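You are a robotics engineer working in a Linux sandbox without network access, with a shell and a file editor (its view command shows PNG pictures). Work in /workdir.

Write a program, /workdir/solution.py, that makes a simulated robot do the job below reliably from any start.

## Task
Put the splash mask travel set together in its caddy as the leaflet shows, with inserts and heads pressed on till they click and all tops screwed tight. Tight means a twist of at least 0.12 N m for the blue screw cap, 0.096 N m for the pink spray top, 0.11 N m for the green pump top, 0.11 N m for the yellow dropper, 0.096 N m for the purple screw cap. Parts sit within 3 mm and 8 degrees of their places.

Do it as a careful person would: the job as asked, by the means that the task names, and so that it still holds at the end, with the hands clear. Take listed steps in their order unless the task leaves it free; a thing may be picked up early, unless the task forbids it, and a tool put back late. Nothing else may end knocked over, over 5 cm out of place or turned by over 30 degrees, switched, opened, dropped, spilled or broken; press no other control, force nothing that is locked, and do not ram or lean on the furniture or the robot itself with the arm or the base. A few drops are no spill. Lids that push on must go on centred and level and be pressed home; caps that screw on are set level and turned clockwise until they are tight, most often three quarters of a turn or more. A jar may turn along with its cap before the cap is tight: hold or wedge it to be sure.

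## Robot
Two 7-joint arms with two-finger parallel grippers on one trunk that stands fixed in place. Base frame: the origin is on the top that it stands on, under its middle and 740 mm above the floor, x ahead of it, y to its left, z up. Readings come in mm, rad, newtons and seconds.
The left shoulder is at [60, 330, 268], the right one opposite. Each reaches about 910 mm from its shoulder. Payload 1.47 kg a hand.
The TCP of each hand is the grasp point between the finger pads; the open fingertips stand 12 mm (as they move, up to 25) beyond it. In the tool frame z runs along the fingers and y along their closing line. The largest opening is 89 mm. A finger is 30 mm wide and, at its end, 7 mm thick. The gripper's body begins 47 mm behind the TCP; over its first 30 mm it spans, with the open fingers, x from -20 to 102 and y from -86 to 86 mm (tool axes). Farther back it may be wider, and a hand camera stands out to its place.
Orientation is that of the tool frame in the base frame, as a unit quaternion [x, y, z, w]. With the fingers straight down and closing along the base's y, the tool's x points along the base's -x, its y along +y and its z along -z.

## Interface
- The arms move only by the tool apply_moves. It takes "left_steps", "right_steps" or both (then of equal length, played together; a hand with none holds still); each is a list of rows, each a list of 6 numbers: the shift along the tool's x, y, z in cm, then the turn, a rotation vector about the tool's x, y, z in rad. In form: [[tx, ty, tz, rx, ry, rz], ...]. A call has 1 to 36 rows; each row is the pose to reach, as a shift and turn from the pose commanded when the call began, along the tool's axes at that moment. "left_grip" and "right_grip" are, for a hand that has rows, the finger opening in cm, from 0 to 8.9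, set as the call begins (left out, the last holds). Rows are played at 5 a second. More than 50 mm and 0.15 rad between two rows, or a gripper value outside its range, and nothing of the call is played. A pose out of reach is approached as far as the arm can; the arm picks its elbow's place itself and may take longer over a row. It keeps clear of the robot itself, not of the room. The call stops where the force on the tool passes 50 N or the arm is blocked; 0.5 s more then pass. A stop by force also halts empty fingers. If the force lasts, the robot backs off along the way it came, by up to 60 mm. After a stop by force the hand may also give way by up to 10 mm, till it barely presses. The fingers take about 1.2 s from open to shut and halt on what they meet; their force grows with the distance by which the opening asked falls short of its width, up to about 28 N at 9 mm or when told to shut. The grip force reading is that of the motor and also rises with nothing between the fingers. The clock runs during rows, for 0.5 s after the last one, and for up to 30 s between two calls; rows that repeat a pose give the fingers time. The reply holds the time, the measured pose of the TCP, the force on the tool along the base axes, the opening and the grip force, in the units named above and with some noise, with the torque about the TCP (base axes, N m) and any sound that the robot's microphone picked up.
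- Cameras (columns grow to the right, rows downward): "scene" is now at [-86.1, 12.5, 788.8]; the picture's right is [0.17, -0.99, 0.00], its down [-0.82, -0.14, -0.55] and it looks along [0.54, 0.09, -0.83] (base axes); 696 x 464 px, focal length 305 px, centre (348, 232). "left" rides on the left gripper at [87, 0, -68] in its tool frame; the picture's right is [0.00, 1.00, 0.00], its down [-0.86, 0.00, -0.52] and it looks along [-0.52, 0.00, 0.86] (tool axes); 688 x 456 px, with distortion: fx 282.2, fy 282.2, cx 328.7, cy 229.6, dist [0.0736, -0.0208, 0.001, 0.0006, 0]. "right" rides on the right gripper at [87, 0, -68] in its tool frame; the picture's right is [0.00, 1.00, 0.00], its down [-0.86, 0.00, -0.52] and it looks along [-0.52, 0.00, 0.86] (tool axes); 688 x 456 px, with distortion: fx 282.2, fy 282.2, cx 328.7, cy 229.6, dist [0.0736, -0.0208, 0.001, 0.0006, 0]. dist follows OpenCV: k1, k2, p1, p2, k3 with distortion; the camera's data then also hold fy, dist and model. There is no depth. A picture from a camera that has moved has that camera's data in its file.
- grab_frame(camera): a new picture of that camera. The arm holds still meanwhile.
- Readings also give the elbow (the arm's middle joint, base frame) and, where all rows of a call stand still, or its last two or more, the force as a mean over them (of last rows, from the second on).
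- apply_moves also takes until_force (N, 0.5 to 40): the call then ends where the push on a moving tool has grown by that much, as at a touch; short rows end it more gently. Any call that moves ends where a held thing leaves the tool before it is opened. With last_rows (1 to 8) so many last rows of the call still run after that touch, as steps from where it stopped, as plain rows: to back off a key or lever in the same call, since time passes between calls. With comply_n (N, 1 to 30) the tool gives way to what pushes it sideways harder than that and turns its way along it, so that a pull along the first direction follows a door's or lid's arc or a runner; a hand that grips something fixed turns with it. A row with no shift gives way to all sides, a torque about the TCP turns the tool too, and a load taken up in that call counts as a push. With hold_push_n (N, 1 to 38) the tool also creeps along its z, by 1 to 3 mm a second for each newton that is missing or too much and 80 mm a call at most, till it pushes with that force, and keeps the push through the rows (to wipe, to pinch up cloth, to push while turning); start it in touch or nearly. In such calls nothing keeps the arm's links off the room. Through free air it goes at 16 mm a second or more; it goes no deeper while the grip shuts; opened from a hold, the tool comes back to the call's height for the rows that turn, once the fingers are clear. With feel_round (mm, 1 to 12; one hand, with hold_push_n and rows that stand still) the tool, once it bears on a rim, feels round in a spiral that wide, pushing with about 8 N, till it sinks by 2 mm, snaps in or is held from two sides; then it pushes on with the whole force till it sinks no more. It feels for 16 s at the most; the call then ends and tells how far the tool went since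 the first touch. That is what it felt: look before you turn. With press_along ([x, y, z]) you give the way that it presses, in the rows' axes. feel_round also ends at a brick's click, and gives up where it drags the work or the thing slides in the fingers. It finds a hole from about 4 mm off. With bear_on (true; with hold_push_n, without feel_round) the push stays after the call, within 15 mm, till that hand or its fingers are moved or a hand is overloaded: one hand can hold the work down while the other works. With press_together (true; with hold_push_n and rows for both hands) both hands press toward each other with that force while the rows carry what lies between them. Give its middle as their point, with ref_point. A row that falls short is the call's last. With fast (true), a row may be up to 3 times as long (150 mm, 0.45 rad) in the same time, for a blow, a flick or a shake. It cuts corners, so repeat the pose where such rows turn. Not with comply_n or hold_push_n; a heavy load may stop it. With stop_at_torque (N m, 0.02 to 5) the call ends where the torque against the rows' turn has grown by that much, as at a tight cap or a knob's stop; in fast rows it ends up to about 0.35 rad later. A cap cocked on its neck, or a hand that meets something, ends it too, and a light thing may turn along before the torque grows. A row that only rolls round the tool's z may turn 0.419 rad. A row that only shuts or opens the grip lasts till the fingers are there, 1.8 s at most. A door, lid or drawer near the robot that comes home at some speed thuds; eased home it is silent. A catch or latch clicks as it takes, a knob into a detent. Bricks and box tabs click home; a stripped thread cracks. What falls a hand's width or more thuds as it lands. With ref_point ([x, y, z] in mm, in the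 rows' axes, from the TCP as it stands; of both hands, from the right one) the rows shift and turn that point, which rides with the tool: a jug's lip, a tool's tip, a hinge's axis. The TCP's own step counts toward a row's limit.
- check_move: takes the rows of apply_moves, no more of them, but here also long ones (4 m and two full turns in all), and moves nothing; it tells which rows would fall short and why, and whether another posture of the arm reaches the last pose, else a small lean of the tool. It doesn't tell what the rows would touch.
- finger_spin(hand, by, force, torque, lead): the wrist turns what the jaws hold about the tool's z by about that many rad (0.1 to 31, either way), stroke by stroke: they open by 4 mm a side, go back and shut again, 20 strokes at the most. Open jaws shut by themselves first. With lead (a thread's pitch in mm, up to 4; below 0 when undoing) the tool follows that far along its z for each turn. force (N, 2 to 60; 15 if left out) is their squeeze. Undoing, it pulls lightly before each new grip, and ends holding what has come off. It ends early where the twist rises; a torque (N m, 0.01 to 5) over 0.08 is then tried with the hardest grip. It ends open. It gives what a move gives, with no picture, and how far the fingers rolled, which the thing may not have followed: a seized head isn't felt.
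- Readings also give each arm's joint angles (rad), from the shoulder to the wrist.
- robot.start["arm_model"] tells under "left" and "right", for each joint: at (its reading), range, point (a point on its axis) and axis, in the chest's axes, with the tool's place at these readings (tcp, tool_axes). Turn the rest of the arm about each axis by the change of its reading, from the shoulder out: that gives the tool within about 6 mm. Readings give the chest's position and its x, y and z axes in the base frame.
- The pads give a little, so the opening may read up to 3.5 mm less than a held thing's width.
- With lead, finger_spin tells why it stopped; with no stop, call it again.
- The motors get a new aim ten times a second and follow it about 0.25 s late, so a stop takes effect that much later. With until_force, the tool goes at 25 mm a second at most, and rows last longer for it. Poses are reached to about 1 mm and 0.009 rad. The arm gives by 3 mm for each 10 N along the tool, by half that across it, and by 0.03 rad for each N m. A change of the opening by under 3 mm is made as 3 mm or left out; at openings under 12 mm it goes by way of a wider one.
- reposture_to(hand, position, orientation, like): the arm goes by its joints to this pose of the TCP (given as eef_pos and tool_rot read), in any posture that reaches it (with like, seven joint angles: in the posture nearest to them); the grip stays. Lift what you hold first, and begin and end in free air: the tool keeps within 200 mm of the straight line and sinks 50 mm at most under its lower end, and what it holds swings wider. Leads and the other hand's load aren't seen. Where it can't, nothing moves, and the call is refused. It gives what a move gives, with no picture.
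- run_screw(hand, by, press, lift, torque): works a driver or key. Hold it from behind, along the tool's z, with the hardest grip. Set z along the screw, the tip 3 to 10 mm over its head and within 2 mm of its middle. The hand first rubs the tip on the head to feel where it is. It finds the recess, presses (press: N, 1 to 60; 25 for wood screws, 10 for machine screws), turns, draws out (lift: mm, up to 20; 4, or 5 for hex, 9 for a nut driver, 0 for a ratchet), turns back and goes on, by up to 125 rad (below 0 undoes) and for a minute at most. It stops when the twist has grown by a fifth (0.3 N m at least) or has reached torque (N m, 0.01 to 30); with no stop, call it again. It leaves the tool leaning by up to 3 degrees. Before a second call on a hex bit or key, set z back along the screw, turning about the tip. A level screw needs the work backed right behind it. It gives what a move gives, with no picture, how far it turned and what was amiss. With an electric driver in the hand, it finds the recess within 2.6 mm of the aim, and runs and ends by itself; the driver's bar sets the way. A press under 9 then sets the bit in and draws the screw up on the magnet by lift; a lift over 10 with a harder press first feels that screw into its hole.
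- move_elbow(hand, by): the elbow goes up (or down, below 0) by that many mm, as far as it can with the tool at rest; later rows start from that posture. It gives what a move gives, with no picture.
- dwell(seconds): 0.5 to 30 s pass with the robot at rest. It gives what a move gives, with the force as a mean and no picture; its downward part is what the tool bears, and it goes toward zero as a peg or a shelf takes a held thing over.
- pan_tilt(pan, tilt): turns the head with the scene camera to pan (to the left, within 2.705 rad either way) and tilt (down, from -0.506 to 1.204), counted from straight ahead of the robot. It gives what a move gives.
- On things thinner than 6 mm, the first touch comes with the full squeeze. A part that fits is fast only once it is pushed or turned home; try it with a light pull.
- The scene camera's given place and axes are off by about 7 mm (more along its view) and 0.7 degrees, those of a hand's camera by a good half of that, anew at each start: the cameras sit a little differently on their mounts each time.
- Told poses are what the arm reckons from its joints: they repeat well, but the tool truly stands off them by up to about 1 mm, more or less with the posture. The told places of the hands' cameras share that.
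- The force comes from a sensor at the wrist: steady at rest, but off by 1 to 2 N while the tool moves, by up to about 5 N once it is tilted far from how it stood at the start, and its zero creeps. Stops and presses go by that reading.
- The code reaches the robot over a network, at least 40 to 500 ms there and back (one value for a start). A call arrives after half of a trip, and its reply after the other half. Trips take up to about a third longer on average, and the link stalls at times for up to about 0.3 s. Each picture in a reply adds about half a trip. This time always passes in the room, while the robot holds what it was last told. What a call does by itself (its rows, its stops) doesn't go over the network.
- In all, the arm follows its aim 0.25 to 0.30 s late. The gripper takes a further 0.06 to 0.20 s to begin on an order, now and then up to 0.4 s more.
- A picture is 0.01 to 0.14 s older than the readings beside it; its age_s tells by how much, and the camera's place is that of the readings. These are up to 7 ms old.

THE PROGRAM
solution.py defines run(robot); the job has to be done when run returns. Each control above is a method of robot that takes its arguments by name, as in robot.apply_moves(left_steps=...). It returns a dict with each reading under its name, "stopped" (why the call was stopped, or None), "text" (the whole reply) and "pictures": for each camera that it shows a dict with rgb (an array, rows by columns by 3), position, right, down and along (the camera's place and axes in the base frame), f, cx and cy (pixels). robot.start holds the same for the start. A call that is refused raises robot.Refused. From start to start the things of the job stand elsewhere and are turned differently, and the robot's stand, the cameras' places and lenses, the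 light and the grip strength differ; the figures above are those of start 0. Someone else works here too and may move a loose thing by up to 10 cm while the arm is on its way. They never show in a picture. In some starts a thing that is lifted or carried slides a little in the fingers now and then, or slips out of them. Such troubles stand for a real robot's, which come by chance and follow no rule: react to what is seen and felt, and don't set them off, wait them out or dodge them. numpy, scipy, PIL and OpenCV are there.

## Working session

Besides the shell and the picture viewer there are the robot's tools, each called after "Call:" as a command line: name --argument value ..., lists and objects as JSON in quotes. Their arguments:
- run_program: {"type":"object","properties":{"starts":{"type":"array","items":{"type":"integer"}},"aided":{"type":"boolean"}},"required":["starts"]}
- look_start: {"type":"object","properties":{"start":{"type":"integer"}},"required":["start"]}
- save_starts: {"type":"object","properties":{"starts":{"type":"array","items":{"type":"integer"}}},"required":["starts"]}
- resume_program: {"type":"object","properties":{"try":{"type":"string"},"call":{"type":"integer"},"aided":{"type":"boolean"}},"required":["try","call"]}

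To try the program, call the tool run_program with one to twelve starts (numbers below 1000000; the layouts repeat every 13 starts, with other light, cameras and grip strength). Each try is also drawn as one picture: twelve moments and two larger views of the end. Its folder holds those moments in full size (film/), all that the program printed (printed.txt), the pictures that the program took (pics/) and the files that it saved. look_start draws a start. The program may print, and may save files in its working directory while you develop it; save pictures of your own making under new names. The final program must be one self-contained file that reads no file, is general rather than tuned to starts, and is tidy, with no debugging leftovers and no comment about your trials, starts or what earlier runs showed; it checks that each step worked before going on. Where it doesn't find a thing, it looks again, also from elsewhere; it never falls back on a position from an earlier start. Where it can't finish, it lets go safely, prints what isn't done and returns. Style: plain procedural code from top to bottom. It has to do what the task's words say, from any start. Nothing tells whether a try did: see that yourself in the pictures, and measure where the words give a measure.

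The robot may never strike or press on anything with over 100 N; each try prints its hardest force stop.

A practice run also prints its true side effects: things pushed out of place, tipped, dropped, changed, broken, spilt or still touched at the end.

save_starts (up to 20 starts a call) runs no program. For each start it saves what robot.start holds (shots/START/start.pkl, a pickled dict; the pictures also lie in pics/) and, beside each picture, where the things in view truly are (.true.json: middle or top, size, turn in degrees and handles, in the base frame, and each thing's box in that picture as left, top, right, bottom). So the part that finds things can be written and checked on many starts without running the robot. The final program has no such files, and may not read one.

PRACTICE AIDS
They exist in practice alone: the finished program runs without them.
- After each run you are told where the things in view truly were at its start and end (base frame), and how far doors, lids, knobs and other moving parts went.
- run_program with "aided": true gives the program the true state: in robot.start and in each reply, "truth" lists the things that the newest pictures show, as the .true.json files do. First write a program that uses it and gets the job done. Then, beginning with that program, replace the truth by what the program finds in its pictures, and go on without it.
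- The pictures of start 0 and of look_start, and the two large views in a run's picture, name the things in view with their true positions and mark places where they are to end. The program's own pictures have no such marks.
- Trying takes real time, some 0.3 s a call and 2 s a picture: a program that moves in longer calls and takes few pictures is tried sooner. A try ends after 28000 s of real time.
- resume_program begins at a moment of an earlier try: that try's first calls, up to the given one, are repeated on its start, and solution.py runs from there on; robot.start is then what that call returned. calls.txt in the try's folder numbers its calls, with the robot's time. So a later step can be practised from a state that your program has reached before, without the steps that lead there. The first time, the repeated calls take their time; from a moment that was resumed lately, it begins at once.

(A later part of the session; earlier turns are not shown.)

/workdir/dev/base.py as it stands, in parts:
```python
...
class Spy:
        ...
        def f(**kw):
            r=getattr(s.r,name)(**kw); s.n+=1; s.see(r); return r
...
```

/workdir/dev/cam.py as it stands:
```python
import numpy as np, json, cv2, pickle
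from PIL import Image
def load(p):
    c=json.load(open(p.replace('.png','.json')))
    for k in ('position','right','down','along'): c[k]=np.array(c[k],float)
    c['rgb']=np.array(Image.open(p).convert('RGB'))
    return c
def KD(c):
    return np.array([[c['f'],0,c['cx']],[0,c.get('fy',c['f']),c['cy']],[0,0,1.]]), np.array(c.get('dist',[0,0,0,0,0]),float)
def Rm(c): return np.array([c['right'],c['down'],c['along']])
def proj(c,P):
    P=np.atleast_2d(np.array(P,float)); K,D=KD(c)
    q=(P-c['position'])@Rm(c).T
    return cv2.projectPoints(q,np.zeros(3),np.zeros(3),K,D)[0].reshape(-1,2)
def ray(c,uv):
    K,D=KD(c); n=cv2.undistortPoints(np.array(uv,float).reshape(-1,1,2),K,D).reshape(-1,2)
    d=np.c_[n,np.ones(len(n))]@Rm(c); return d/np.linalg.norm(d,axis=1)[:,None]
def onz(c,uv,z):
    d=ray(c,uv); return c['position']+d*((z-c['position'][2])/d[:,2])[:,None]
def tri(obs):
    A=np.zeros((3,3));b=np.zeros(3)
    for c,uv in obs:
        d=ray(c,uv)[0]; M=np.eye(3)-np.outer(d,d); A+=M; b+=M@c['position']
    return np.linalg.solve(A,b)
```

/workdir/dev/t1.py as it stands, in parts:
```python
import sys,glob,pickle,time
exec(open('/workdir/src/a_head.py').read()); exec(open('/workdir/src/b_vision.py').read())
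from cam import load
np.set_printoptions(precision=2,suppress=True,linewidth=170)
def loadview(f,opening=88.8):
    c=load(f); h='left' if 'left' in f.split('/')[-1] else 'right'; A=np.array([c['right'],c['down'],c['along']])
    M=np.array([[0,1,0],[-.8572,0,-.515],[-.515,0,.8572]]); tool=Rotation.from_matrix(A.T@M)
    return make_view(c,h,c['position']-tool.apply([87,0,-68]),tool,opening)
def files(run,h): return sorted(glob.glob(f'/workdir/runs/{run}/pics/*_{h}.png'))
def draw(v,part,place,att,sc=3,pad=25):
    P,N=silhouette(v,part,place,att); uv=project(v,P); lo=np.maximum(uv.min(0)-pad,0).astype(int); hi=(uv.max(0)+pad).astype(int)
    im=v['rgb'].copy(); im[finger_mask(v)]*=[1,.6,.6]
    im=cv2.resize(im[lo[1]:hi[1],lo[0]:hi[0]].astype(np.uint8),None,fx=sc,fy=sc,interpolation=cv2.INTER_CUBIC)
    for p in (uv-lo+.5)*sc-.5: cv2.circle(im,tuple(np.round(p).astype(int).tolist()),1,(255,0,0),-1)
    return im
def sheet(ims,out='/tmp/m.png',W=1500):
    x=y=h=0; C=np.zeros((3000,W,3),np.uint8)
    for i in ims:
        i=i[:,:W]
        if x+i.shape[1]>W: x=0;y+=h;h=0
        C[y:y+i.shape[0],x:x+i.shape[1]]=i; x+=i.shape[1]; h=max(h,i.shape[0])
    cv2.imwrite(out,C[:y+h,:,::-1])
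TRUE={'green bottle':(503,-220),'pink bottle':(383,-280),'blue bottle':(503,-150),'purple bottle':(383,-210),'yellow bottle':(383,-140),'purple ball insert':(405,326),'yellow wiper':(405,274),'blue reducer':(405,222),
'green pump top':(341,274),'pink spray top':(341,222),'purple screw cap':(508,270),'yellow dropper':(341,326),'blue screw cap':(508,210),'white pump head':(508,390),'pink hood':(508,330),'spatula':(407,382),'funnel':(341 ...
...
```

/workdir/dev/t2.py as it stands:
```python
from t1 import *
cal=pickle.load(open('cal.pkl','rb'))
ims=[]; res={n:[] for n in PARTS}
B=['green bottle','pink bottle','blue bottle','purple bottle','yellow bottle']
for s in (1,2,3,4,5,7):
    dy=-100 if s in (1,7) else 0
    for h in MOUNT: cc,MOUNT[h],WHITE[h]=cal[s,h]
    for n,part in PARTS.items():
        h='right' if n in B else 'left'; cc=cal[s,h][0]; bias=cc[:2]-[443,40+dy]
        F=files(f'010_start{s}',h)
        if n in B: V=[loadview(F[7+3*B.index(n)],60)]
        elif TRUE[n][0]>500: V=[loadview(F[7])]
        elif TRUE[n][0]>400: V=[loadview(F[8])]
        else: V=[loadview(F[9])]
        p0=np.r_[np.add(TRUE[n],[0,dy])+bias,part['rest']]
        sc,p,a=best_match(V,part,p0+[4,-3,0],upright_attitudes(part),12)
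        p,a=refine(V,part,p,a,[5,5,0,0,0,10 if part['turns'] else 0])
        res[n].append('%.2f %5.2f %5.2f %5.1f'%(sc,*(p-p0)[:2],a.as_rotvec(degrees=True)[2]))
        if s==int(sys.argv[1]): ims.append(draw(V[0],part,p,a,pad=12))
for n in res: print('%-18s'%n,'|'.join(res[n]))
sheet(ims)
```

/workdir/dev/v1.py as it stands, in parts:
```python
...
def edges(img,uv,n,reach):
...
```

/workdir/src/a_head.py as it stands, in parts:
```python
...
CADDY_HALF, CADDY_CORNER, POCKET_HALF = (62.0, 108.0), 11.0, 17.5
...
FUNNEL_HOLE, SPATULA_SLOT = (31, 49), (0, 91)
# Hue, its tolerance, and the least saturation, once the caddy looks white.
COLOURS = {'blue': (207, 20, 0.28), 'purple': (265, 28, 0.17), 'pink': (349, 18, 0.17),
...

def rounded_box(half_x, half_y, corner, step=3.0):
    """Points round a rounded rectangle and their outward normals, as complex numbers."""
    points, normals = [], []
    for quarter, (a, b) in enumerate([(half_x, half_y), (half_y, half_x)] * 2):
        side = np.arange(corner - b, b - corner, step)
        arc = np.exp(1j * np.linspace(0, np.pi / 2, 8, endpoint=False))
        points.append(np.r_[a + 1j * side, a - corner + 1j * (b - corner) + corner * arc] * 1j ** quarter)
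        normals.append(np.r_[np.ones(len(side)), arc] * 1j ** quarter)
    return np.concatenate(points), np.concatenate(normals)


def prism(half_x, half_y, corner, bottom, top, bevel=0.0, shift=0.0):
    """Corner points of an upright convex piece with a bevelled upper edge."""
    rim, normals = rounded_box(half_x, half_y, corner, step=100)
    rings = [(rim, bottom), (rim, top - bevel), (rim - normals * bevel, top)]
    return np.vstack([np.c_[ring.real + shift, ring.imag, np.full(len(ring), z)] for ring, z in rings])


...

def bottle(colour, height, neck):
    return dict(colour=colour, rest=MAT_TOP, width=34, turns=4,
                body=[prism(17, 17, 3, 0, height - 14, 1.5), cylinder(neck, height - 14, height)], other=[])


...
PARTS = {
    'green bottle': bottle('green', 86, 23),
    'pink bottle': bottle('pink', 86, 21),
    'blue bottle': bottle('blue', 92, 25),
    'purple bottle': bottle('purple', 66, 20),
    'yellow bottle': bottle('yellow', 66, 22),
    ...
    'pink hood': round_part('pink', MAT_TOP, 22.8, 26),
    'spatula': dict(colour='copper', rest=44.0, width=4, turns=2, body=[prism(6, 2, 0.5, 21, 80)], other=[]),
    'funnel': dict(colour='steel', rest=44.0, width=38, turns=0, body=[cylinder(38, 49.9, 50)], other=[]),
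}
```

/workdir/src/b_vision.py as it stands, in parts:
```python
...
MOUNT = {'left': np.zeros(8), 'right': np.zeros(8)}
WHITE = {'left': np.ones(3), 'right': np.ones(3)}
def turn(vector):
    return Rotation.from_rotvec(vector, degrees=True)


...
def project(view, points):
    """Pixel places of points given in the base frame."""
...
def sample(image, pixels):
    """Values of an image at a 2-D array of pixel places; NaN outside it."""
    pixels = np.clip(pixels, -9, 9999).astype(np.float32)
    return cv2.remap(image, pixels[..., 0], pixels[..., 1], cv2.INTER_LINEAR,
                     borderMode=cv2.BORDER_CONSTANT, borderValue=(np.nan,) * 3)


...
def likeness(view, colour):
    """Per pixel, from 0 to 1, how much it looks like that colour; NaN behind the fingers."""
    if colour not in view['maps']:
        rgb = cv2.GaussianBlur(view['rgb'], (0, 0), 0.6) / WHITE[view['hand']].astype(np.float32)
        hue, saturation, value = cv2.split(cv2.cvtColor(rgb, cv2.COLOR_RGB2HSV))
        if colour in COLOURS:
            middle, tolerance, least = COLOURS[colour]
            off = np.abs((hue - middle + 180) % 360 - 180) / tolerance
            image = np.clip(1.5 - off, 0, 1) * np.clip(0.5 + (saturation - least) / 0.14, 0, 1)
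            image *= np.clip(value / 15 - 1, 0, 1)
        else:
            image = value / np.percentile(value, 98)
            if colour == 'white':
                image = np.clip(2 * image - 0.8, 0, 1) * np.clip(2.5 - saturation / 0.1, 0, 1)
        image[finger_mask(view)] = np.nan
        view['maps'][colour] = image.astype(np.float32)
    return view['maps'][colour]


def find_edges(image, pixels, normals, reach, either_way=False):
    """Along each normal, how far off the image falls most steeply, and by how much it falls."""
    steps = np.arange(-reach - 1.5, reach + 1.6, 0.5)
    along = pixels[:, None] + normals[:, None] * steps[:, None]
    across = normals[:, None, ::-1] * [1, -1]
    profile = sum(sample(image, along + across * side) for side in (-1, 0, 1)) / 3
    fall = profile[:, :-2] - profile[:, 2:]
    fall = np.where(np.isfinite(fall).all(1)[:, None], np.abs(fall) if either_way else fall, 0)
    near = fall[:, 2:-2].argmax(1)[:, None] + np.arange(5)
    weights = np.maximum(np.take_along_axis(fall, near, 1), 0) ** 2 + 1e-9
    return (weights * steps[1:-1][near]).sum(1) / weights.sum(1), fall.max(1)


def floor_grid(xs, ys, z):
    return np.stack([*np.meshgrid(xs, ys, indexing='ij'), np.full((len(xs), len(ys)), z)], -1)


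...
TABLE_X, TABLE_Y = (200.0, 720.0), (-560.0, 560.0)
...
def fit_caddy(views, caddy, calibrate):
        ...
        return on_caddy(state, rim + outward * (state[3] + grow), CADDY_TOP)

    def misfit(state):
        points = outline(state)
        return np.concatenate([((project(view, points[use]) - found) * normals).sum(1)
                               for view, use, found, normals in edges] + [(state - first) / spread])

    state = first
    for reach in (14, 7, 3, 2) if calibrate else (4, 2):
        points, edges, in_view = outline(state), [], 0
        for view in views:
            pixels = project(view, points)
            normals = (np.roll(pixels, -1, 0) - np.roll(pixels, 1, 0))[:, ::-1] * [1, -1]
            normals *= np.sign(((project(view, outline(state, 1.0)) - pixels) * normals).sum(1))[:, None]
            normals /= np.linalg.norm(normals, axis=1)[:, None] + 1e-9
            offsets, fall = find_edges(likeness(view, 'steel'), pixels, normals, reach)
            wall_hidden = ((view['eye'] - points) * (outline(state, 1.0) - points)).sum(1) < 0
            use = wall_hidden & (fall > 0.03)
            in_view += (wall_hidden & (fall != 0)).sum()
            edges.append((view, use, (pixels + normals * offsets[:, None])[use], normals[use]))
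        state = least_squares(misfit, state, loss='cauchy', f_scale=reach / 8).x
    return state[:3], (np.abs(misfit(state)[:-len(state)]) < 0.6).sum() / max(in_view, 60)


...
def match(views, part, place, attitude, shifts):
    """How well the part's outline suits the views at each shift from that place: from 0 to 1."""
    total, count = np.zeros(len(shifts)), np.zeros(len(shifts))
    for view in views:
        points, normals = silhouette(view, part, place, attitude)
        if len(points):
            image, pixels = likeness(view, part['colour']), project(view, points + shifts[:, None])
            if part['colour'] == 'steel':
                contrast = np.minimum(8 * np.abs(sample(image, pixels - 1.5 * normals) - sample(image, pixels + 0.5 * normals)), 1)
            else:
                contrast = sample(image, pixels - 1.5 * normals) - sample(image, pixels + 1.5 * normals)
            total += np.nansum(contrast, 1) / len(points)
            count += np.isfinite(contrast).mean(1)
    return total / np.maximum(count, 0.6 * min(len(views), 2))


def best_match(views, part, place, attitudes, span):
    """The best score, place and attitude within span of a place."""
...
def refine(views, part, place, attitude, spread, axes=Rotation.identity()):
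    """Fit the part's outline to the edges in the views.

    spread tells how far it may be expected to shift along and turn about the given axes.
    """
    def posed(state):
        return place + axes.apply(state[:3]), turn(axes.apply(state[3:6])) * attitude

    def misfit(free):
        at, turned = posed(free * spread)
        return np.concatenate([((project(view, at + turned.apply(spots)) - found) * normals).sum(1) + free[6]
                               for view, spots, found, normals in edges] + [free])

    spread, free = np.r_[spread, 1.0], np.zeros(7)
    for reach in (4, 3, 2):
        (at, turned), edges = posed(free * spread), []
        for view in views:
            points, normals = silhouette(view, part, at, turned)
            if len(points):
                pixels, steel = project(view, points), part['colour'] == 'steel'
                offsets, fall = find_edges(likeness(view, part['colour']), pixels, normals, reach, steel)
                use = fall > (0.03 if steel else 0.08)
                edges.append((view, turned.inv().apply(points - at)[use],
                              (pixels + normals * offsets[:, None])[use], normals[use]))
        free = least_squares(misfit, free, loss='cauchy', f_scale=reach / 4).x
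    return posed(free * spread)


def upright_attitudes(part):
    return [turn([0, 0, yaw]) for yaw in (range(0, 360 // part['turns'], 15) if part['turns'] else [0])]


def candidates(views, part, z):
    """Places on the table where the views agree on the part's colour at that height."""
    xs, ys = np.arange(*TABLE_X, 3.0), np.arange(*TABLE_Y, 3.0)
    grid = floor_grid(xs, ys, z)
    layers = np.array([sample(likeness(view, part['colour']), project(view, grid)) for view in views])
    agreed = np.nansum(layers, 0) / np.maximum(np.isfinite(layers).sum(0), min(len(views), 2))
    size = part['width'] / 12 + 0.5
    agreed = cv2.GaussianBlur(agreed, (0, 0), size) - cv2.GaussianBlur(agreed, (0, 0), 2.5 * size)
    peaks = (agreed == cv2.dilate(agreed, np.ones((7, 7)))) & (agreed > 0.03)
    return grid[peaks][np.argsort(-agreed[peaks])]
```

View /tmp/m.png

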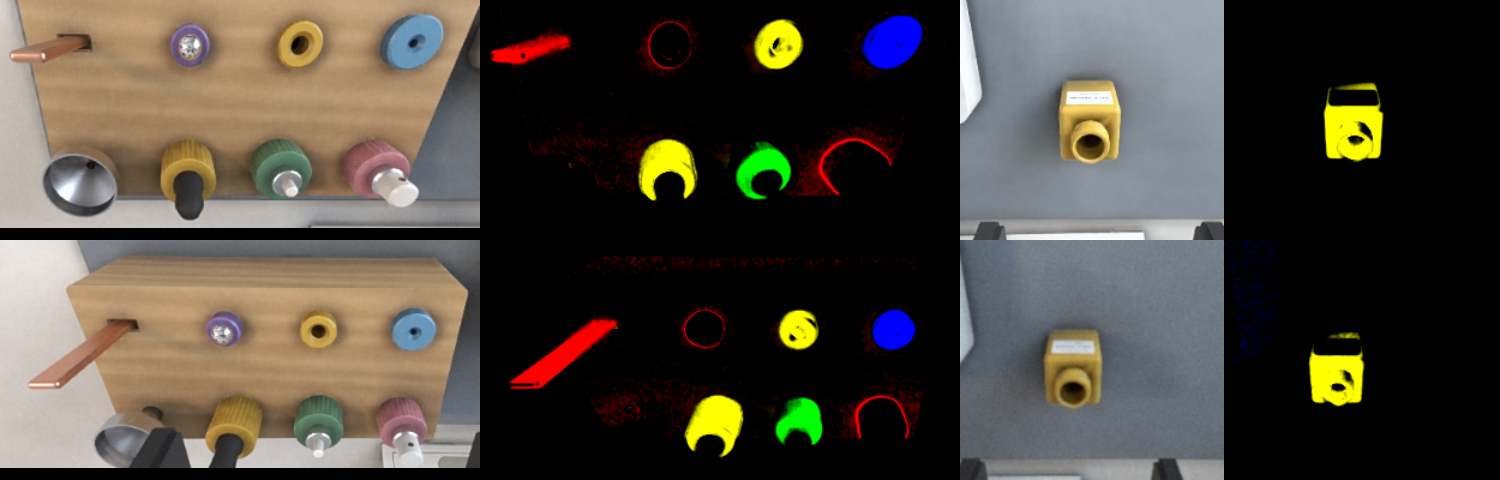

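```bash
cd /workdir; python3 - <<'E'
s=open('src/a_head.py').read()
a=s.index("# Hue, its tolerance"); b=s.index("def rounded_box")
s=s[:a]+'''# Middle hue, half of the range, width of its soft edge and least saturation, once the caddy looks white.
COLOURS = {'blue': (205, 25, 15, 0.25), 'purple': (275, 38, 15, 0.15), 'pink': (348, 19, 10, 0.16),
           'yellow': (50, 11.5, 5, 0.26), 'green': (125, 52, 15, 0.15), 'copper': (15, 9, 5, 0.25)}


'''+s[b:]
s=s.replace("prism(6, 2, 0.5, 21, 80)","prism(6, 1, 0.5, 21, 80)")
open('src/a_head.py','w').write(s)
s=open('src/b_vision.py').read()
s=s.replace('''            middle, tolerance, least = COLOURS[colour]
            off = np.abs((hue - middle + 180) % 360 - 180) / tolerance
            image = np.clip(1.5 - off, 0, 1) * np.clip(0.5 + (saturation - least) / 0.14, 0, 1)
            image *= np.clip(value / 15 - 1, 0, 1)
''','''            middle, half, soft, least = COLOURS[colour]
            hue += 25 * (saturation - 0.42)  # widens the gap between yellow and the rack's wood
            image = np.clip(0.5 + (half - np.abs((hue - middle + 180) % 360 - 180)) / soft, 0, 1)
            image *= np.clip(0.5 + (saturation - least) / 0.12, 0, 1) * np.clip(value / 15 - 1, 0, 1)
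''')
a=s.index("def find_edges"); b=s.index("def floor_grid")
s=s[:a]+'''def find_edges(view, pixels, normals, reach, any_colour=False):
    """Along each normal, how far off the colour changes most from the inner to the outer one, and how much."""
    steps = np.arange(-reach - 1.5, reach + 1.6, 0.5)
    along = pixels[:, None] + normals[:, None] * steps[:, None]
    across = normals[:, None, ::-1] * [1, -1]
    profile = sum(sample(view['rgb'], along + across * side) for side in (-1, 0, 1)) / 3
    change = np.nan_to_num(profile[:, :-2] - profile[:, 2:])
    overall = change.sum(1, keepdims=True)
    overall /= np.linalg.norm(overall, axis=2, keepdims=True) + 1e-9
    fall = np.linalg.norm(change, axis=2) if any_colour else (change * overall).sum(2)
    near = fall[:, 2:-2].argmax(1)[:, None] + np.arange(5)
    weights = np.maximum(np.take_along_axis(fall, near, 1), 0) ** 2 + 1e-9
    clear = np.isfinite(sample(likeness(view, 'steel'), along)).all(1)
    return (weights * steps[1:-1][near]).sum(1) / weights.sum(1), np.where(clear, fall.max(1), np.nan)


'''+s[b:]
s=s.replace("offsets, fall = find_edges(likeness(view, 'steel'), pixels, normals, reach)","offsets, fall = find_edges(view, pixels, normals, reach)")
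s=s.replace("use = wall_hidden & (fall > 0.03)","use = wall_hidden & (fall > 10)").replace("(wall_hidden & (fall != 0))","(wall_hidden & np.isfinite(fall))")
s=s.replace('''                offsets, fall = find_edges(likeness(view, part['colour']), pixels, normals, reach, steel)
                use = fall > (0.03 if steel else 0.08)
                edges.append((view, turned.inv().apply(points - at)[use],
                              (pixels + normals * offsets[:, None])[use], normals[use]))
''','''                offsets, fall = find_edges(view, pixels, normals, reach, steel)
                found = pixels + normals * offsets[:, None]
                inner, outer = sample(likeness(view, part['colour']), np.array([found - 2 * normals, found + 2 * normals]))
                use = (fall > 4) & (steel | (inner - outer > 0.25))
                edges.append((view, turned.inv().apply(points - at)[use], found[use], normals[use]))
''')
s=s.replace("for reach in (4, 3, 2):","for reach in (4, 2, 1.5):")
s=s.replace("    return posed(free * spread)\n","    DEV['grow']=free[6]; DEV['res']=np.median(abs(misfit(free)))\n    return posed(free * spread)\n")
open('src/b_vision.py','w').write(s)
s=open('dev/t1.py').read().replace("from cam import load","from cam import load\nDEV={}")
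open('dev/t1.py','w').write(s)
s=open('dev/t2.py').read().replace("'%.2f %5.2f %5.2f %5.1f'%(sc,*(p-p0)[:2],a.as_rotvec(degrees=True)[2])","'%.2f %4.1f %4.1f %4.1f g%4.1f'%(sc,*(p-p0)[:2],a.as_rotvec(degrees=True)[2],-DEV['grow'])")
open('dev/t2.py','w').write(s)
E
cd dev; python3 t1.py | head -6; python3 t2.py 3
```

```text
1 [443. -59.   0.] 0.9078935 1.0036633014678955
   [ 0.29 -1.86 -0.31] 0.97712833545108 [ 1.56 -0.54  4.15  0.26  0.21  0.25  0.12  0.02] [1.01 1.   0.99] 0.20217537879943848
   [-0.52 -0.68  0.19] 0.9206521739130434 [ 2.19 -1.06 -9.53 -0.25  0.46 -0.28 -0.01 -0.3 ] [1.13 0.97 0.9 ] 0.2398834228515625
2 [443.  46.   0.] 0.89304876 0.9421796798706055
   [-0.22  0.11 -0.24] 0.9726775956284153 [ 4.01 -1.07 -3.73  0.32  0.01  0.13  0.13  0.01] [1.03 1.   0.98] 0.17273616790771484
   [ 0.76 -1.18 -0.12] 0.9731457800511509 [2.7  0.9  4.03 0.34 0.38 0.17 0.05 0.03] [1.07 0.99 0.94] 0.20392513275146484
green bottle       0.72  0.3  0.6  1.5 g 0.2|0.76  0.1  0.4  0.4 g 0.4|0.77  0.9 -0.1  1.3 g 0.3|0.52 -10.6 -12.2  1.5 g 0.2|0.80  0.6 -0.2  0.7 g 0.4|0.81  0.2  0.5 -2.0 g 0.4
pink bottle        0.45  0.1  1.0 -0.4 g-0.1|0.66 -0.3  0.7 -1.0 g 0.3|0.72  1.1 -0.2 -0.1 g 0.1|0.47 -11.4 -11.9  0.4 g 0.0|0.63  0.1  0.2 -0.2 g 0.2|0.56  0.6  0.3 -0.6 g 0.1
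blue bottle        0.78  0.4  0.5  1.6 g 0.3|0.84  0.3  0.1  0.6 g 0.5|0.72  1.0 -0.4  1.2 g 0.4|0.45 -10.3 -12.3  1.5 g 0.4|0.84  0.6  0.3  1.0 g 0.4|0.71 -0.3  0.7  0.2 g 1.2
purple bottle      0.76 -0.0  1.0 -0.8 g 0.0|0.83 -1.5  0.8 -0.8 g-0.2|0.77 -0.7 -0.1  0.1 g-0.1|0.54 -11.0 -11.8 -0.7 g 0.2|0.85 -1.4  0.2 -0.3 g-0.0|0.72  0.4  0.3 -0.7 g 0.2
yellow bottle      0.74 -1.5  0.7  0.2 g-0.2|0.72 -1.5  0.4 -0.4 g-0.1|0.69  0.8 -0.3  0.1 g 0.1|0.49 -11.0 -12.1  0.8 g 0.1|0.77 -1.4 -0.1 -0.2 g 0.0|0.73  0.6  0.1 -0.4 g 0.3
purple ball insert 0.72  0.6  0.2  0.0 g-0.0|0.84  0.1  0.4  0.0 g 0.0|0.79  0.6  0.1  0.0 g 0.1|0.74 -0.1  0.3  0.0 g 0.0|0.75 -0.3  0.6  0.0 g-0.1|0.79 -0.1 -0.1  0.0 g 0.0
yellow wiper       0.80  0.7  0.2  0.0 g 0.1|0.82  0.3  0.1  0.0 g 0.2|0.85  0.5  0.1  0.0 g 0.1|0.82  0.0  0.4  0.0 g 0.1|0.83 -0.2  0.3  0.0 g 0.2|0.75  0.1  0.1  0.0 g 0.2
blue reducer       0.58  0.2 -0.2  0.0 g 0.4|0.66 -0.0 -0.3  0.0 g 0.4|0.65  0.1 -0.1  0.0 g 0.2|0.70 -0.2  0.1  0.0 g 0.2|0.64 -0.4 -0.2  0.0 g 0.3|0.75 -0.3 -0.0  0.0 g 0.2
green pump top     0.81 -0.3  0.4  0.0 g-0.3|0.74 -0.9  0.0  0.0 g-0.5|0.88 -0.1  0.3  0.0 g-0.5|0.74 -0.6  0.0  0.0 g-0.3|0.62 -0.9  0.1  0.0 g-0.4|0.81 -0.4 -0.2  0.0 g-0.2
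pink spray top     0.73 -0.2  0.2  0.0 g-0.2|0.62 -0.9 -0.4  0.0 g-0.5|0.82 -0.1 -0.0  0.0 g-0.5|0.75 -0.7 -0.2  0.0 g-0.4|0.67 -0.7 -0.4  0.0 g-0.3|0.83 -0.3 -0.2  0.0 g-0.3
purple screw cap   0.74  0.4 -0.2  0.0 g-0.2|0.72  0.0 -0.3  0.0 g-0.2|0.79 -0.3 -0.8  0.0 g-0.3|0.80 -0.3  0.1  0.0 g-0.2|0.79 -0.1 -0.2  0.0 g-0.3|0.83  0.1 -0.3  0.0 g-0.2
yellow dropper     0.81  0.3  0.5  0.0 g-0.3|0.81 -0.3  0.4  0.0 g-0.4|0.80  0.5  0.7  0.0 g-0.4|0.75 -0.4  0.2  0.0 g-0.3|0.77 -0.5  0.5  0.0 g-0.5|0.53 -0.1 -0.1  0.0 g-0.4
blue screw cap     0.75 -0.0 -0.1  0.0 g-0.1|0.85 -0.4 -0.3  0.0 g-0.1|0.87 -0.7 -1.1  0.0 g-0.2|0.71 -0.5  0.1  0.0 g-0.3|0.81 -0.5 -0.3  0.0 g-0.2|0.67 -0.2 -0.4  0.0 g-0.2
white pump head    0.73  0.9  0.2 -1.3 g 0.3|0.72  0.3  0.0 -5.7 g 0.4|0.65  0.5 -0.2 -1.2 g 0.2|0.70 -0.1  0.5 -1.2 g 0.1|0.67  0.2  0.4 -1.1 g 0.1|0.64  0.5 -0.1 -1.1 g 0.1
pink hood          0.71  0.6  0.1  0.0 g-0.2|0.84  0.1  0.0  0.0 g-0.1|0.95 -0.1 -0.4  0.0 g-0.2|0.78 -0.3  0.4  0.0 g-0.4|0.85 -0.1  0.2  0.0 g-0.2|0.80 -0.0 -0.1  0.0 g-0.2
spatula            0.45  4.0 -3.6 88.8 g 0.1|0.58  1.9 -1.3 89.4 g-0.3|0.50  4.5 -3.8 87.4 g 0.5|0.51  1.9 -2.0 90.8 g-0.7|0.52  3.2 -3.3 86.8 g 0.4|0.42 -6.4  9.1 167.0 g-0.0
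funnel             0.92  0.0  0.8  0.0 g 1.4|0.88 -0.4  0.6  0.0 g 1.4|0.92  0.3  1.1  0.0 g 1.3|0.79 -0.8  0.5  0.0 g 1.6|0.80 -0.9  0.9  0.0 g 1.6|0.92 -0.5  0.1  0.0 g 1.5
```

```bash
cd /workdir/dev; cat > t4.py <<'E'
from t1 import *
cal=pickle.load(open('cal.pkl','rb'))
ims=[]; s=3;h='left';cc,MOUNT[h],WHITE[h]=cal[s,h]; F=files(f'010_start{s}',h)
part=PARTS['spatula']; p=np.r_[np.add(TRUE['spatula'],cc[:2]-[443,40]),44]
for i in (1,4,6,7,8,9):
    try: ims.append(draw(loadview(F[i]),part,p,turn([0,0,90]),sc=4,pad=12))
    except Exception as e: print(e)
s=2;h='right';cc,MOUNT[h],WHITE[h]=cal[s,h]; F=files(f'010_start{s}',h); v=loadview(F[19],60); part=PARTS['yellow bottle']
p0=np.r_[np.add(TRUE['yellow bottle'],cc[:2]-[443,40]),8]
sc,p,a=best_match([v],part,p0+[4,-3,0],upright_attitudes(part),12); print(p-p0)
p,a=refine([v],part,p,a,[5,5,0,0,0,10]); ims.append(draw(v,part,p,a,sc=6,pad=8))
sheet(ims)
E
python3 t4.py; grep -h -A12 '"cream spatula"' ../shots/3/pics/000_scene.true.json | tr -d '\n ' | cut -c1-600; python3 -c "
import json
for t in json.load(open('/workdir/shots/3/pics/000_scene.true.json')):
    if 'spat' in str(t): print(t)"
```

```text
OpenCV(4.12.0) /io/opencv/modules/imgproc/src/resize.cpp:4208: error: (-215:Assertion failed) !ssize.empty() in function 'resize'

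[-0.5  0.   0. ]
{"time_s":0.0,"things":[{"name":"bluetravelbottle","centre":[503.0,-150.0,54.0],"size":[34.0,34.0,92.0],"yaw":90.0,"tilt":0,"foot_top_z":[8.0,100.0],"box":[459,273,477,298]},{"name":"pinktravelbottle","centre":[383.0,-280.0,51.0],"size":[34.0,34.0,86.0],"yaw":90.0,"tilt":0,"foot_top_z":[8.0,94.0],"box":[503,323,527,348]},{"name":"greentravelbottle","centre":[503.0,-220.0,51.0],"size":[34.0,34.0,86.0],"yaw":90.0,"tilt":0,"foot_top_z":[8.0,94.0],"box":[482,281,501,305]},{"name":"yellowtravelbottle","centre":[383.0,-140.0,41.0],"size":[34.0,34.0,66.0],"yaw":90.0,"tilt":0,"foot_top_z":[8.0,74.0],"
```

View /tmp/m.png

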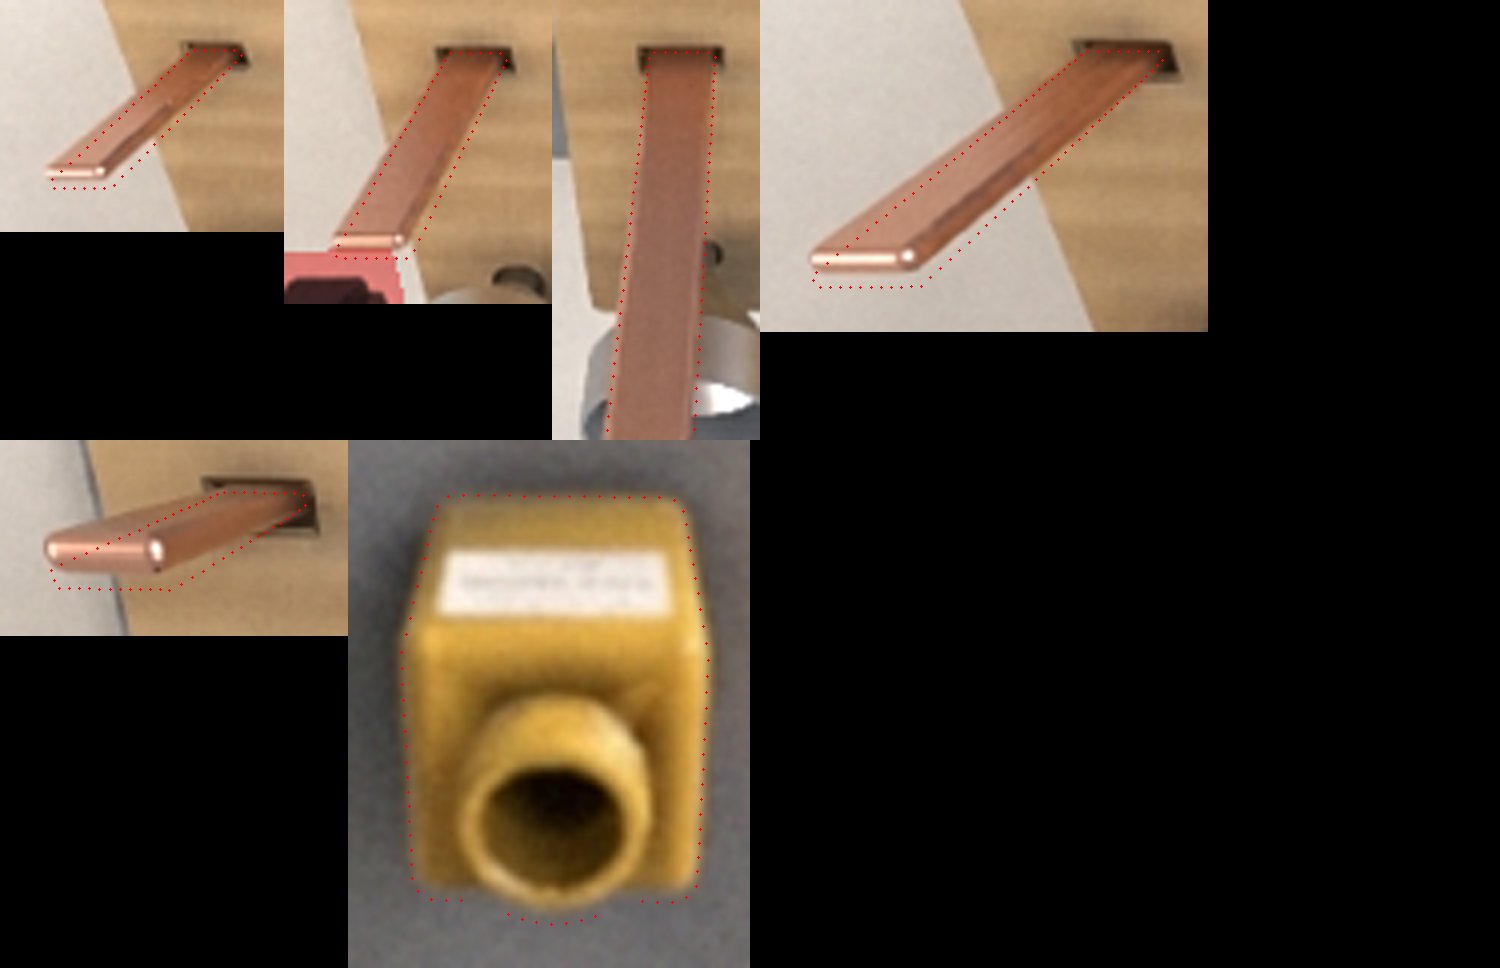

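```bash
cd /workdir; python3 - <<'E'
s=open('src/a_head.py').read()
a=s.index("def prism"); b=s.index("def bottle")
s=s[:a]+'''def prism(half_x, half_y, corner, bottom, top, fillet=0.0, shift=0.0):
    """Surface points of an upright convex piece whose edges are rounded off."""
    rim, normals = rounded_box(half_x, half_y, corner, step=100)
    rings = [(rim - normals * fillet * inset, z) for inset, rise in ((1, 0), (0.3, 0.3), (0, 1))
             for z in (bottom + fillet * rise, top - fillet * rise)]
    return np.vstack([np.c_[ring.real + shift, ring.imag, np.full(len(ring), z)] for ring, z in rings])


def cylinder(diameter, bottom, top, fillet=0.0):
    return prism(diameter / 2, diameter / 2, diameter / 2, bottom, top, fillet)


'''+s[b:]
s=s.replace("prism(17, 17, 3, 0, height - 14, 1.5), cylinder(neck, height - 14, height)","prism(17, 17, 3, 0, height - 14, 3), cylinder(neck, height - 14, height, 0.6)")
s=s.replace("prism(6, 1, 0.5, 21, 80)","prism(6, 2, 1.5, 18, 80, 1.5)").replace("cylinder(38, 49.9, 50)","cylinder(39, 49.9, 50)")
open('src/a_head.py','w').write(s)
s=open('src/b_vision.py').read()
s=s.replace("def find_edges(view, pixels, normals, reach, any_colour=False):","def find_edges(view, pixels, normals, reach, colour):")
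s=s.replace("""    overall = change.sum(1, keepdims=True)
""","""    overall = np.ones((1, 1, 3)) if colour == 'white' else change.sum(1, keepdims=True)
""").replace("if any_colour else","if colour == 'steel' else")
s=s.replace("find_edges(view, pixels, normals, reach)","find_edges(view, pixels, normals, reach, 'white')").replace("find_edges(view, pixels, normals, reach, steel)","find_edges(view, pixels, normals, reach, part['colour'])")
s=s.replace("for reach in (14, 7, 3, 2) if","for reach in (18, 10, 5, 3, 2) if")
open('src/b_vision.py','w').write(s)
E
cd dev; python3 t1.py | cut -c1-60; python3 t2.py 3;  python3 -c "
import json
for t in json.load(open('/workdir/shots/3/pics/000_scene.true.json'))['things']: print(t['name'],t['size'],t['tilt'],end='; ')"
```

```text
1 [443. -59.   0.] 0.9078935 0.9703195095062256
   [ 0.29 -1.86 -0.31] 0.97712833545108 [ 1.56 -0.54  4.15  
   [-0.53 -0.68  0.18] 0.9217391304347826 [ 2.19 -1.07 -9.51
2 [443.  46.   0.] 0.89304876 0.9810962677001953
   [-0.22  0.11 -0.24] 0.9726775956284153 [ 4.01 -1.07 -3.73
   [ 0.76 -1.18 -0.12] 0.9731457800511509 [2.7  0.9  4.03 0.
3 [446.  40.   0.] 0.8396539 0.9750492572784424
   [-0.52 -0.12 -0.25] 0.9647188533627343 [-1.19 -2.64  1.36
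   [ 0.35 -0.4   0.17] 0.9786223277909739 [-0.18  1.65  2.5 
4 [449.  46.   0.] 0.75488406 0.9606826305389404
   [ 1.26  0.65 -0.09] 0.9853273137697517 [ 4.92  3.67  4.71
   [-0.29 -0.9   0.1 ] 0.9685681024447031 [-3.79 -1.87 -0.56
5 [446.  40.   0.] 0.8522855 0.9710719585418701
   [-0.24  0.42 -0.13] 0.982202447163515 [ 0.29  1.96 -0.14 
   [-0.03 -0.45 -0.04] 0.972972972972973 [-5.51  0.02  4.66 
7 [449. -59.   0.] 0.879465 0.9781229496002197
   [ 1.16  0.41 -0.12] 0.9781771501925546 [-1.49  0.48  4.96
   [-0.53 -0.63 -0.11] 0.9726190476190476 [ 1.12  2.69 -5.89
green bottle       0.77 -0.5  0.7  0.9 g-0.0|0.81 -0.4  0.3  0.3 g 0.3|0.81  0.3 -0.1  1.1 g 0.1|0.79  0.3  0.1  1.0 g 0.2|0.86 -0.2 -0.2  0.3 g 0.2|0.88 -0.5  0.4 -1.5 g 0.3
pink bottle        0.48 -0.3  1.0 -0.8 g-0.2|0.77 -0.6  0.7 -0.4 g 0.0|0.74  0.3 -0.2 -0.1 g-0.1|0.82 -0.2  0.3  0.1 g-0.1|0.69 -0.5  0.1  0.1 g-0.0|0.62  0.4  0.4 -1.3 g 0.0
blue bottle        0.72  0.0  0.5  1.4 g 0.3|0.87 -0.0  0.1  0.7 g 0.3|0.73  0.6 -0.4  1.0 g 0.3|0.81  0.7 -0.1  1.2 g 0.3|0.87  0.2  0.2  1.0 g 0.3|0.74 -0.0  0.4 -0.5 g 0.5
purple bottle      0.83 -0.4  1.0 -0.4 g-0.2|0.83 -0.5  0.7 -0.1 g-0.0|0.82  0.3 -0.1  0.1 g-0.1|0.84  0.1  0.6 -1.1 g 0.1|0.93 -0.6  0.2 -0.1 g-0.1|0.79 -0.3  0.4 -0.8 g 0.2
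yellow bottle      0.86 -0.4  0.6  0.1 g-0.1|0.89 -0.4  0.3 -0.2 g 0.0|0.78  0.2 -0.2  0.0 g-0.0|0.84 -0.3  0.2  0.0 g-0.0|0.89 -0.5 -0.1 -0.0 g 0.0|0.85 -0.4  0.1 -0.4 g 0.1
purple ball insert 0.80  0.7  0.1  0.0 g-0.1|0.83  0.2  0.2  0.0 g-0.1|0.84  0.8 -0.0  0.0 g 0.0|0.77  0.1  0.2  0.0 g-0.0|0.82 -0.2  0.5  0.0 g-0.1|0.84  0.1 -0.1  0.0 g-0.1
yellow wiper       0.80  0.8  0.2  0.0 g 0.1|0.77  0.4  0.0  0.0 g 0.1|0.80  0.7  0.1  0.0 g 0.0|0.77  0.1  0.4  0.0 g 0.1|0.80 -0.1  0.3  0.0 g 0.1|0.72  0.2  0.1  0.0 g 0.1
blue reducer       0.58  0.3 -0.1  0.0 g 0.3|0.66  0.1 -0.3  0.0 g 0.3|0.68  0.3  0.0  0.0 g 0.1|0.75 -1.2 -0.4  0.0 g 1.5|0.69 -0.3 -0.1  0.0 g 0.2|0.80 -0.1  0.0  0.0 g 0.1
green pump top     0.83 -0.1  0.4  0.0 g-0.4|0.77 -0.6  0.1  0.0 g-0.5|0.88  0.1  0.5  0.0 g-0.5|0.80 -0.5  0.1  0.0 g-0.4|0.66 -0.7  0.2  0.0 g-0.5|0.86 -0.2 -0.1  0.0 g-0.3
pink spray top     0.76 -0.1  0.4  0.0 g-0.3|0.62 -0.5 -0.2  0.0 g-0.2|0.84  0.0  0.2  0.0 g-0.5|0.72 -0.6  0.0  0.0 g-0.5|0.66 -0.6 -0.2  0.0 g-0.3|0.84 -0.2 -0.1  0.0 g-0.3
purple screw cap   0.72  0.5 -0.0  0.0 g-0.3|0.68  0.1 -0.0  0.0 g-0.4|0.76 -0.1 -0.6  0.0 g-0.4|0.80 -0.2  0.3  0.0 g-0.4|0.80  0.0  0.0  0.0 g-0.4|0.82  0.2 -0.1  0.0 g-0.3
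yellow dropper     0.83  0.4  0.5  0.0 g-0.4|0.79 -0.1  0.4  0.0 g-0.4|0.82  0.7  0.7  0.0 g-0.4|0.75 -0.3  0.3  0.0 g-0.4|0.77 -0.4  0.5  0.0 g-0.5|0.57  0.1 -0.1  0.0 g-0.4
blue screw cap     0.70  0.1  0.1  0.0 g-0.1|0.86 -0.2 -0.0  0.0 g-0.2|0.88 -0.5 -0.9  0.0 g-0.3|0.73 -0.4  0.3  0.0 g-0.4|0.78 -0.3 -0.1  0.0 g-0.3|0.66 -0.0 -0.2  0.0 g-0.2
white pump head    0.73  1.1  0.2 -1.2 g 0.2|0.71  0.5 -0.0 -5.9 g 0.3|0.64  0.6 -0.2 -1.2 g 0.1|0.71  0.0  0.4 -1.1 g 0.0|0.67  0.3  0.3 -1.1 g 0.1|0.63  0.6 -0.1 -0.9 g 0.1
pink hood          0.67  0.7  0.2  0.0 g-0.3|0.81  0.2  0.1  0.0 g-0.2|0.95  0.1 -0.3  0.0 g-0.3|0.79 -0.2  0.5  0.0 g-0.4|0.84  0.0  0.3  0.0 g-0.3|0.78  0.1 -0.0  0.0 g-0.2
spatula            0.45  1.9 -0.5 92.4 g 0.3|0.52  1.4 -0.7 91.8 g 0.0|0.46  3.7 -2.7 82.1 g 1.6|0.48 -2.8  4.9 150.3 g-1.1|0.45  0.7  0.2 91.8 g 0.3|0.38 -5.1  7.7 90.3 g 0.2
funnel             0.75 -0.1  0.7  0.0 g 1.9|0.65 -0.5  0.4  0.0 g 1.9|0.82  0.1  0.9  0.0 g 1.8|0.77 -0.3 -0.0  0.0 g 1.2|0.72 -1.0  0.8  0.0 g 1.9|0.77 -0.6  0.1  0.0 g 1.9
blue travel bottle [34.0, 34.0, 92.0] 0; pink travel bottle [34.0, 34.0, 86.0] 0; green travel bottle [34.0, 34.0, 86.0] 0; yellow travel bottle [34.0, 34.0, 66.0] 0; purple travel bottle [34.0, 34.0, 66.0] 0; small funnel [38.0, 38.0, 50.0] 0; cream spatula [12.0, 4.0, 80.0] 2; blue flow reducer [23.0, 23.0, 16.0] 0; yellow dropper wiper [20.0, 20.0, 16.0] 0; purple ball insert [18.0, 18.0, 22.0] 0; blue screw cap [32.0, 32.0, 27.0] 0; pink spray top [28.0, 28.0, 87.0] 0; green pump top [30.0, 30.0, 83.0] 0; yellow dropper [29.0, 29.0, 90.0] 0; purple screw cap [27.0, 27.0, 33.0] 0; pink spray hood [23.0, 23.0, 26.0] 0; 
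```

```bash
cd /workdir; python3 - <<'E'
s=open('src/a_head.py').read()
s=s.replace("cylinder(39, 49.9, 50)","cylinder(37, 49.9, 50)")
open('src/a_head.py','w').write(s)
s=open('src/b_vision.py').read()
s=s.replace("np.minimum(8 * np.abs(sample(image, pixels - 1.5 * normals) - sample(image, pixels + 0.5 * normals)), 1)","np.minimum(8 * np.abs(sample(image, pixels - normals) - sample(image, pixels + normals)), 1)")
a=s.index("def candidates")
s=s[:a]+'''def ring_evidence(flat, radius):
    """Per cell of a flat picture, how well its edges follow a circle round that cell."""
    slope_x, slope_y = np.gradient(cv2.GaussianBlur(flat, (0, 0), 0.7))
    slope = np.nan_to_num(slope_x + 1j * slope_y)
    heading = slope ** 2 / (np.abs(slope) ** 2 + 0.02 ** 2)
    span = np.arange(-int(radius) - 3, int(radius) + 4)
    offset = span[:, None] + 1j * span
    ring = np.exp(-(np.abs(offset) - radius) ** 2) * np.exp(2j * np.angle(offset))
    evidence = cv2.filter2D(heading.real, -1, ring.real) + cv2.filter2D(heading.imag, -1, ring.imag)
    return np.where(np.isfinite(flat), evidence / np.abs(ring).sum(), np.nan)


def candidates(views, part, z):
    """Places on the table where the views agree on the part's colour (or, for steel, its rim) at that height."""
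    step = 1.5
    grid = floor_grid(np.arange(*TABLE_X, step), np.arange(*TABLE_Y, step), z)
    layers = [sample(likeness(view, part['colour']), project(view, grid)) for view in views]
    if part['colour'] == 'steel':
        layers = [ring_evidence(layer, part['width'] / 2 / step) for layer in layers]
    agreed = np.nansum(layers, 0) / np.maximum(np.isfinite(layers).sum(0), min(len(views), 2))
    if part['colour'] != 'steel':
        size = (part['width'] / 4 + 1) / step
        agreed = cv2.GaussianBlur(agreed, (0, 0), size) - cv2.GaussianBlur(agreed, (0, 0), 2.5 * size)
    peaks = (agreed == cv2.dilate(agreed, np.ones((11, 11)))) & (agreed > 0.03)
    return grid[peaks][np.argsort(-agreed[peaks])]


def search(views, part, caddy):
    """The best score, place and attitude of an upright part anywhere outside the caddy."""
    middle = part['rest'] + part['body'][0][:, 2].mean()
    spots = [spot for spot in candidates(views, part, middle) if not over_caddy(caddy, spot)][:8]
    found = [best_match(views, part, np.r_[spot[:2], part['rest']], upright_attitudes(part), 6) for spot in spots]
    DEV['all']=sorted(found,key=lambda f:-f[0])
    return max(found, key=lambda result: result[0], default=(0.0, None, None))


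def over_caddy(caddy, point):
    inside = turn([0, 0, -caddy[2]]).apply([point[0] - caddy[0], point[1] - caddy[1], 0])
    return abs(inside[0]) < CADDY_HALF[0] and abs(inside[1]) < CADDY_HALF[1]
'''
open('src/b_vision.py','w').write(s)
E
cd dev; cat > t5.py <<'E'
from t1 import *
cal=pickle.load(open('cal.pkl','rb'))
res={n:[] for n in PARTS}
for s in (1,2,3,4,5,7):
    dy=-100 if s in (1,7) else 0; t=time.time()
    for h in MOUNT: cc,MOUNT[h],WHITE[h]=cal[s,h]
    V=[loadview(files(f'010_start{s}',h)[i]) for h in MOUNT for i in (1,6)]
    for n,part in PARTS.items():
        sc,p,a=search(V,part,cc); A=[f for f in DEV['all'] if np.linalg.norm(f[1]-p)>12]
        res[n].append('%.2f e%5.1f 2nd %.2f'%(sc,np.linalg.norm(p[:2]-np.add(TRUE[n],[0,dy])) if sc else -1,A[0][0] if A else 0))
    print(time.time()-t,end=' ')
print()
for n in res: print('%-18s'%n,'|'.join(res[n]))
E
python3 t5.py
```

```text
4.2615110874176025 4.049382209777832 3.701565980911255 3.840484380722046 3.8986263275146484 3.996574878692627 
green bottle       0.43 e  1.5 2nd 0.09|0.71 e  1.0 2nd 0.12|0.61 e  1.8 2nd 0.11|0.78 e  1.0 2nd 0.10|0.71 e  1.0 2nd 0.10|0.71 e  1.5 2nd 0.10
pink bottle        0.11 e 26.2 2nd 0.08|0.18 e 19.6 2nd 0.14|0.13 e 32.7 2nd 0.13|0.16 e 19.8 2nd 0.13|0.13 e 36.0 2nd 0.13|0.12 e 34.9 2nd 0.08
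blue bottle        0.51 e  1.0 2nd 0.16|0.64 e  2.0 2nd 0.16|0.55 e  0.5 2nd 0.17|0.58 e  2.0 2nd 0.17|0.28 e 14.3 2nd 0.15|0.61 e  2.5 2nd 0.17
purple bottle      0.21 e 15.0 2nd 0.20|0.27 e 16.6 2nd 0.19|0.32 e 16.5 2nd 0.21|0.31 e 16.5 2nd 0.20|0.34 e 15.0 2nd 0.25|0.21 e 15.1 2nd 0.21
yellow bottle      0.24 e 22.5 2nd 0.24|0.18 e 24.2 2nd 0.17|0.17 e486.4 2nd 0.16|0.20 e 16.8 2nd 0.19|0.18 e 23.7 2nd 0.17|0.28 e 15.0 2nd 0.26
purple ball insert 0.81 e  1.6 2nd 0.39|0.84 e  0.7 2nd 0.41|0.83 e  1.1 2nd 0.27|0.73 e  0.7 2nd 0.36|0.77 e  0.7 2nd 0.28|0.76 e  0.5 2nd 0.38
yellow wiper       0.94 e  2.1 2nd 0.36|0.89 e  0.5 2nd 0.36|0.90 e  1.0 2nd 0.37|0.76 e  2.0 2nd 0.34|0.76 e  0.5 2nd 0.34|0.76 e  2.2 2nd 0.35
blue reducer       0.72 e  1.1 2nd 0.38|0.71 e  1.1 2nd 0.37|0.76 e  1.1 2nd 0.30|0.77 e  1.1 2nd 0.48|0.67 e  1.4 2nd 0.52|0.83 e  0.7 2nd 0.37
green pump top     0.80 e  2.0 2nd 0.32|0.80 e  0.0 2nd 0.23|0.79 e  1.5 2nd 0.22|0.75 e  1.5 2nd 0.23|0.72 e  1.5 2nd 0.23|0.82 e  1.0 2nd 0.27
pink spray top     0.84 e  2.5 2nd 0.30|0.85 e  1.6 2nd 0.36|0.91 e  1.6 2nd 0.37|0.88 e  1.0 2nd 0.37|0.81 e  1.6 2nd 0.34|0.91 e  0.5 2nd 0.37
purple screw cap   0.82 e  2.7 2nd 0.35|0.69 e  0.7 2nd 0.30|0.77 e  0.7 2nd 0.31|0.61 e  1.4 2nd 0.26|0.65 e  0.7 2nd 0.27|0.75 e  1.1 2nd 0.35
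yellow dropper     0.88 e  2.1 2nd 0.35|0.90 e  1.6 2nd 0.31|0.88 e  0.5 2nd 0.30|0.73 e  3.0 2nd 0.31|0.85 e  1.6 2nd 0.32|0.68 e  3.0 2nd 0.35
blue screw cap     0.68 e  2.7 2nd 0.24|0.85 e  0.7 2nd 0.18|0.77 e  0.7 2nd 0.19|0.51 e  1.1 2nd 0.17|0.72 e  0.7 2nd 0.19|0.55 e  1.4 2nd 0.17
white pump head    0.69 e  2.7 2nd 0.33|0.69 e  1.1 2nd 0.37|0.57 e  0.7 2nd 0.36|0.60 e  1.4 2nd 0.32|0.59 e  1.1 2nd 0.37|0.64 e  1.1 2nd 0.26
pink hood          0.84 e  1.4 2nd 0.33|0.77 e  1.1 2nd 0.36|0.92 e  1.1 2nd 0.30|0.77 e  2.7 2nd 0.35|0.89 e  1.1 2nd 0.30|0.77 e  1.1 2nd 0.35
spatula            0.50 e  1.6 2nd 0.40|0.56 e  1.5 2nd 0.25|0.49 e  1.5 2nd 0.24|0.51 e  3.0 2nd 0.24|0.48 e  1.5 2nd 0.27|0.42 e  1.8 2nd 0.40
funnel             0.91 e  0.5 2nd 0.62|0.82 e  0.0 2nd 0.66|0.90 e  2.1 2nd 0.68|0.72 e564.6 2nd 0.60|0.72 e  2.1 2nd 0.68|0.88 e  1.0 2nd 0.60
```

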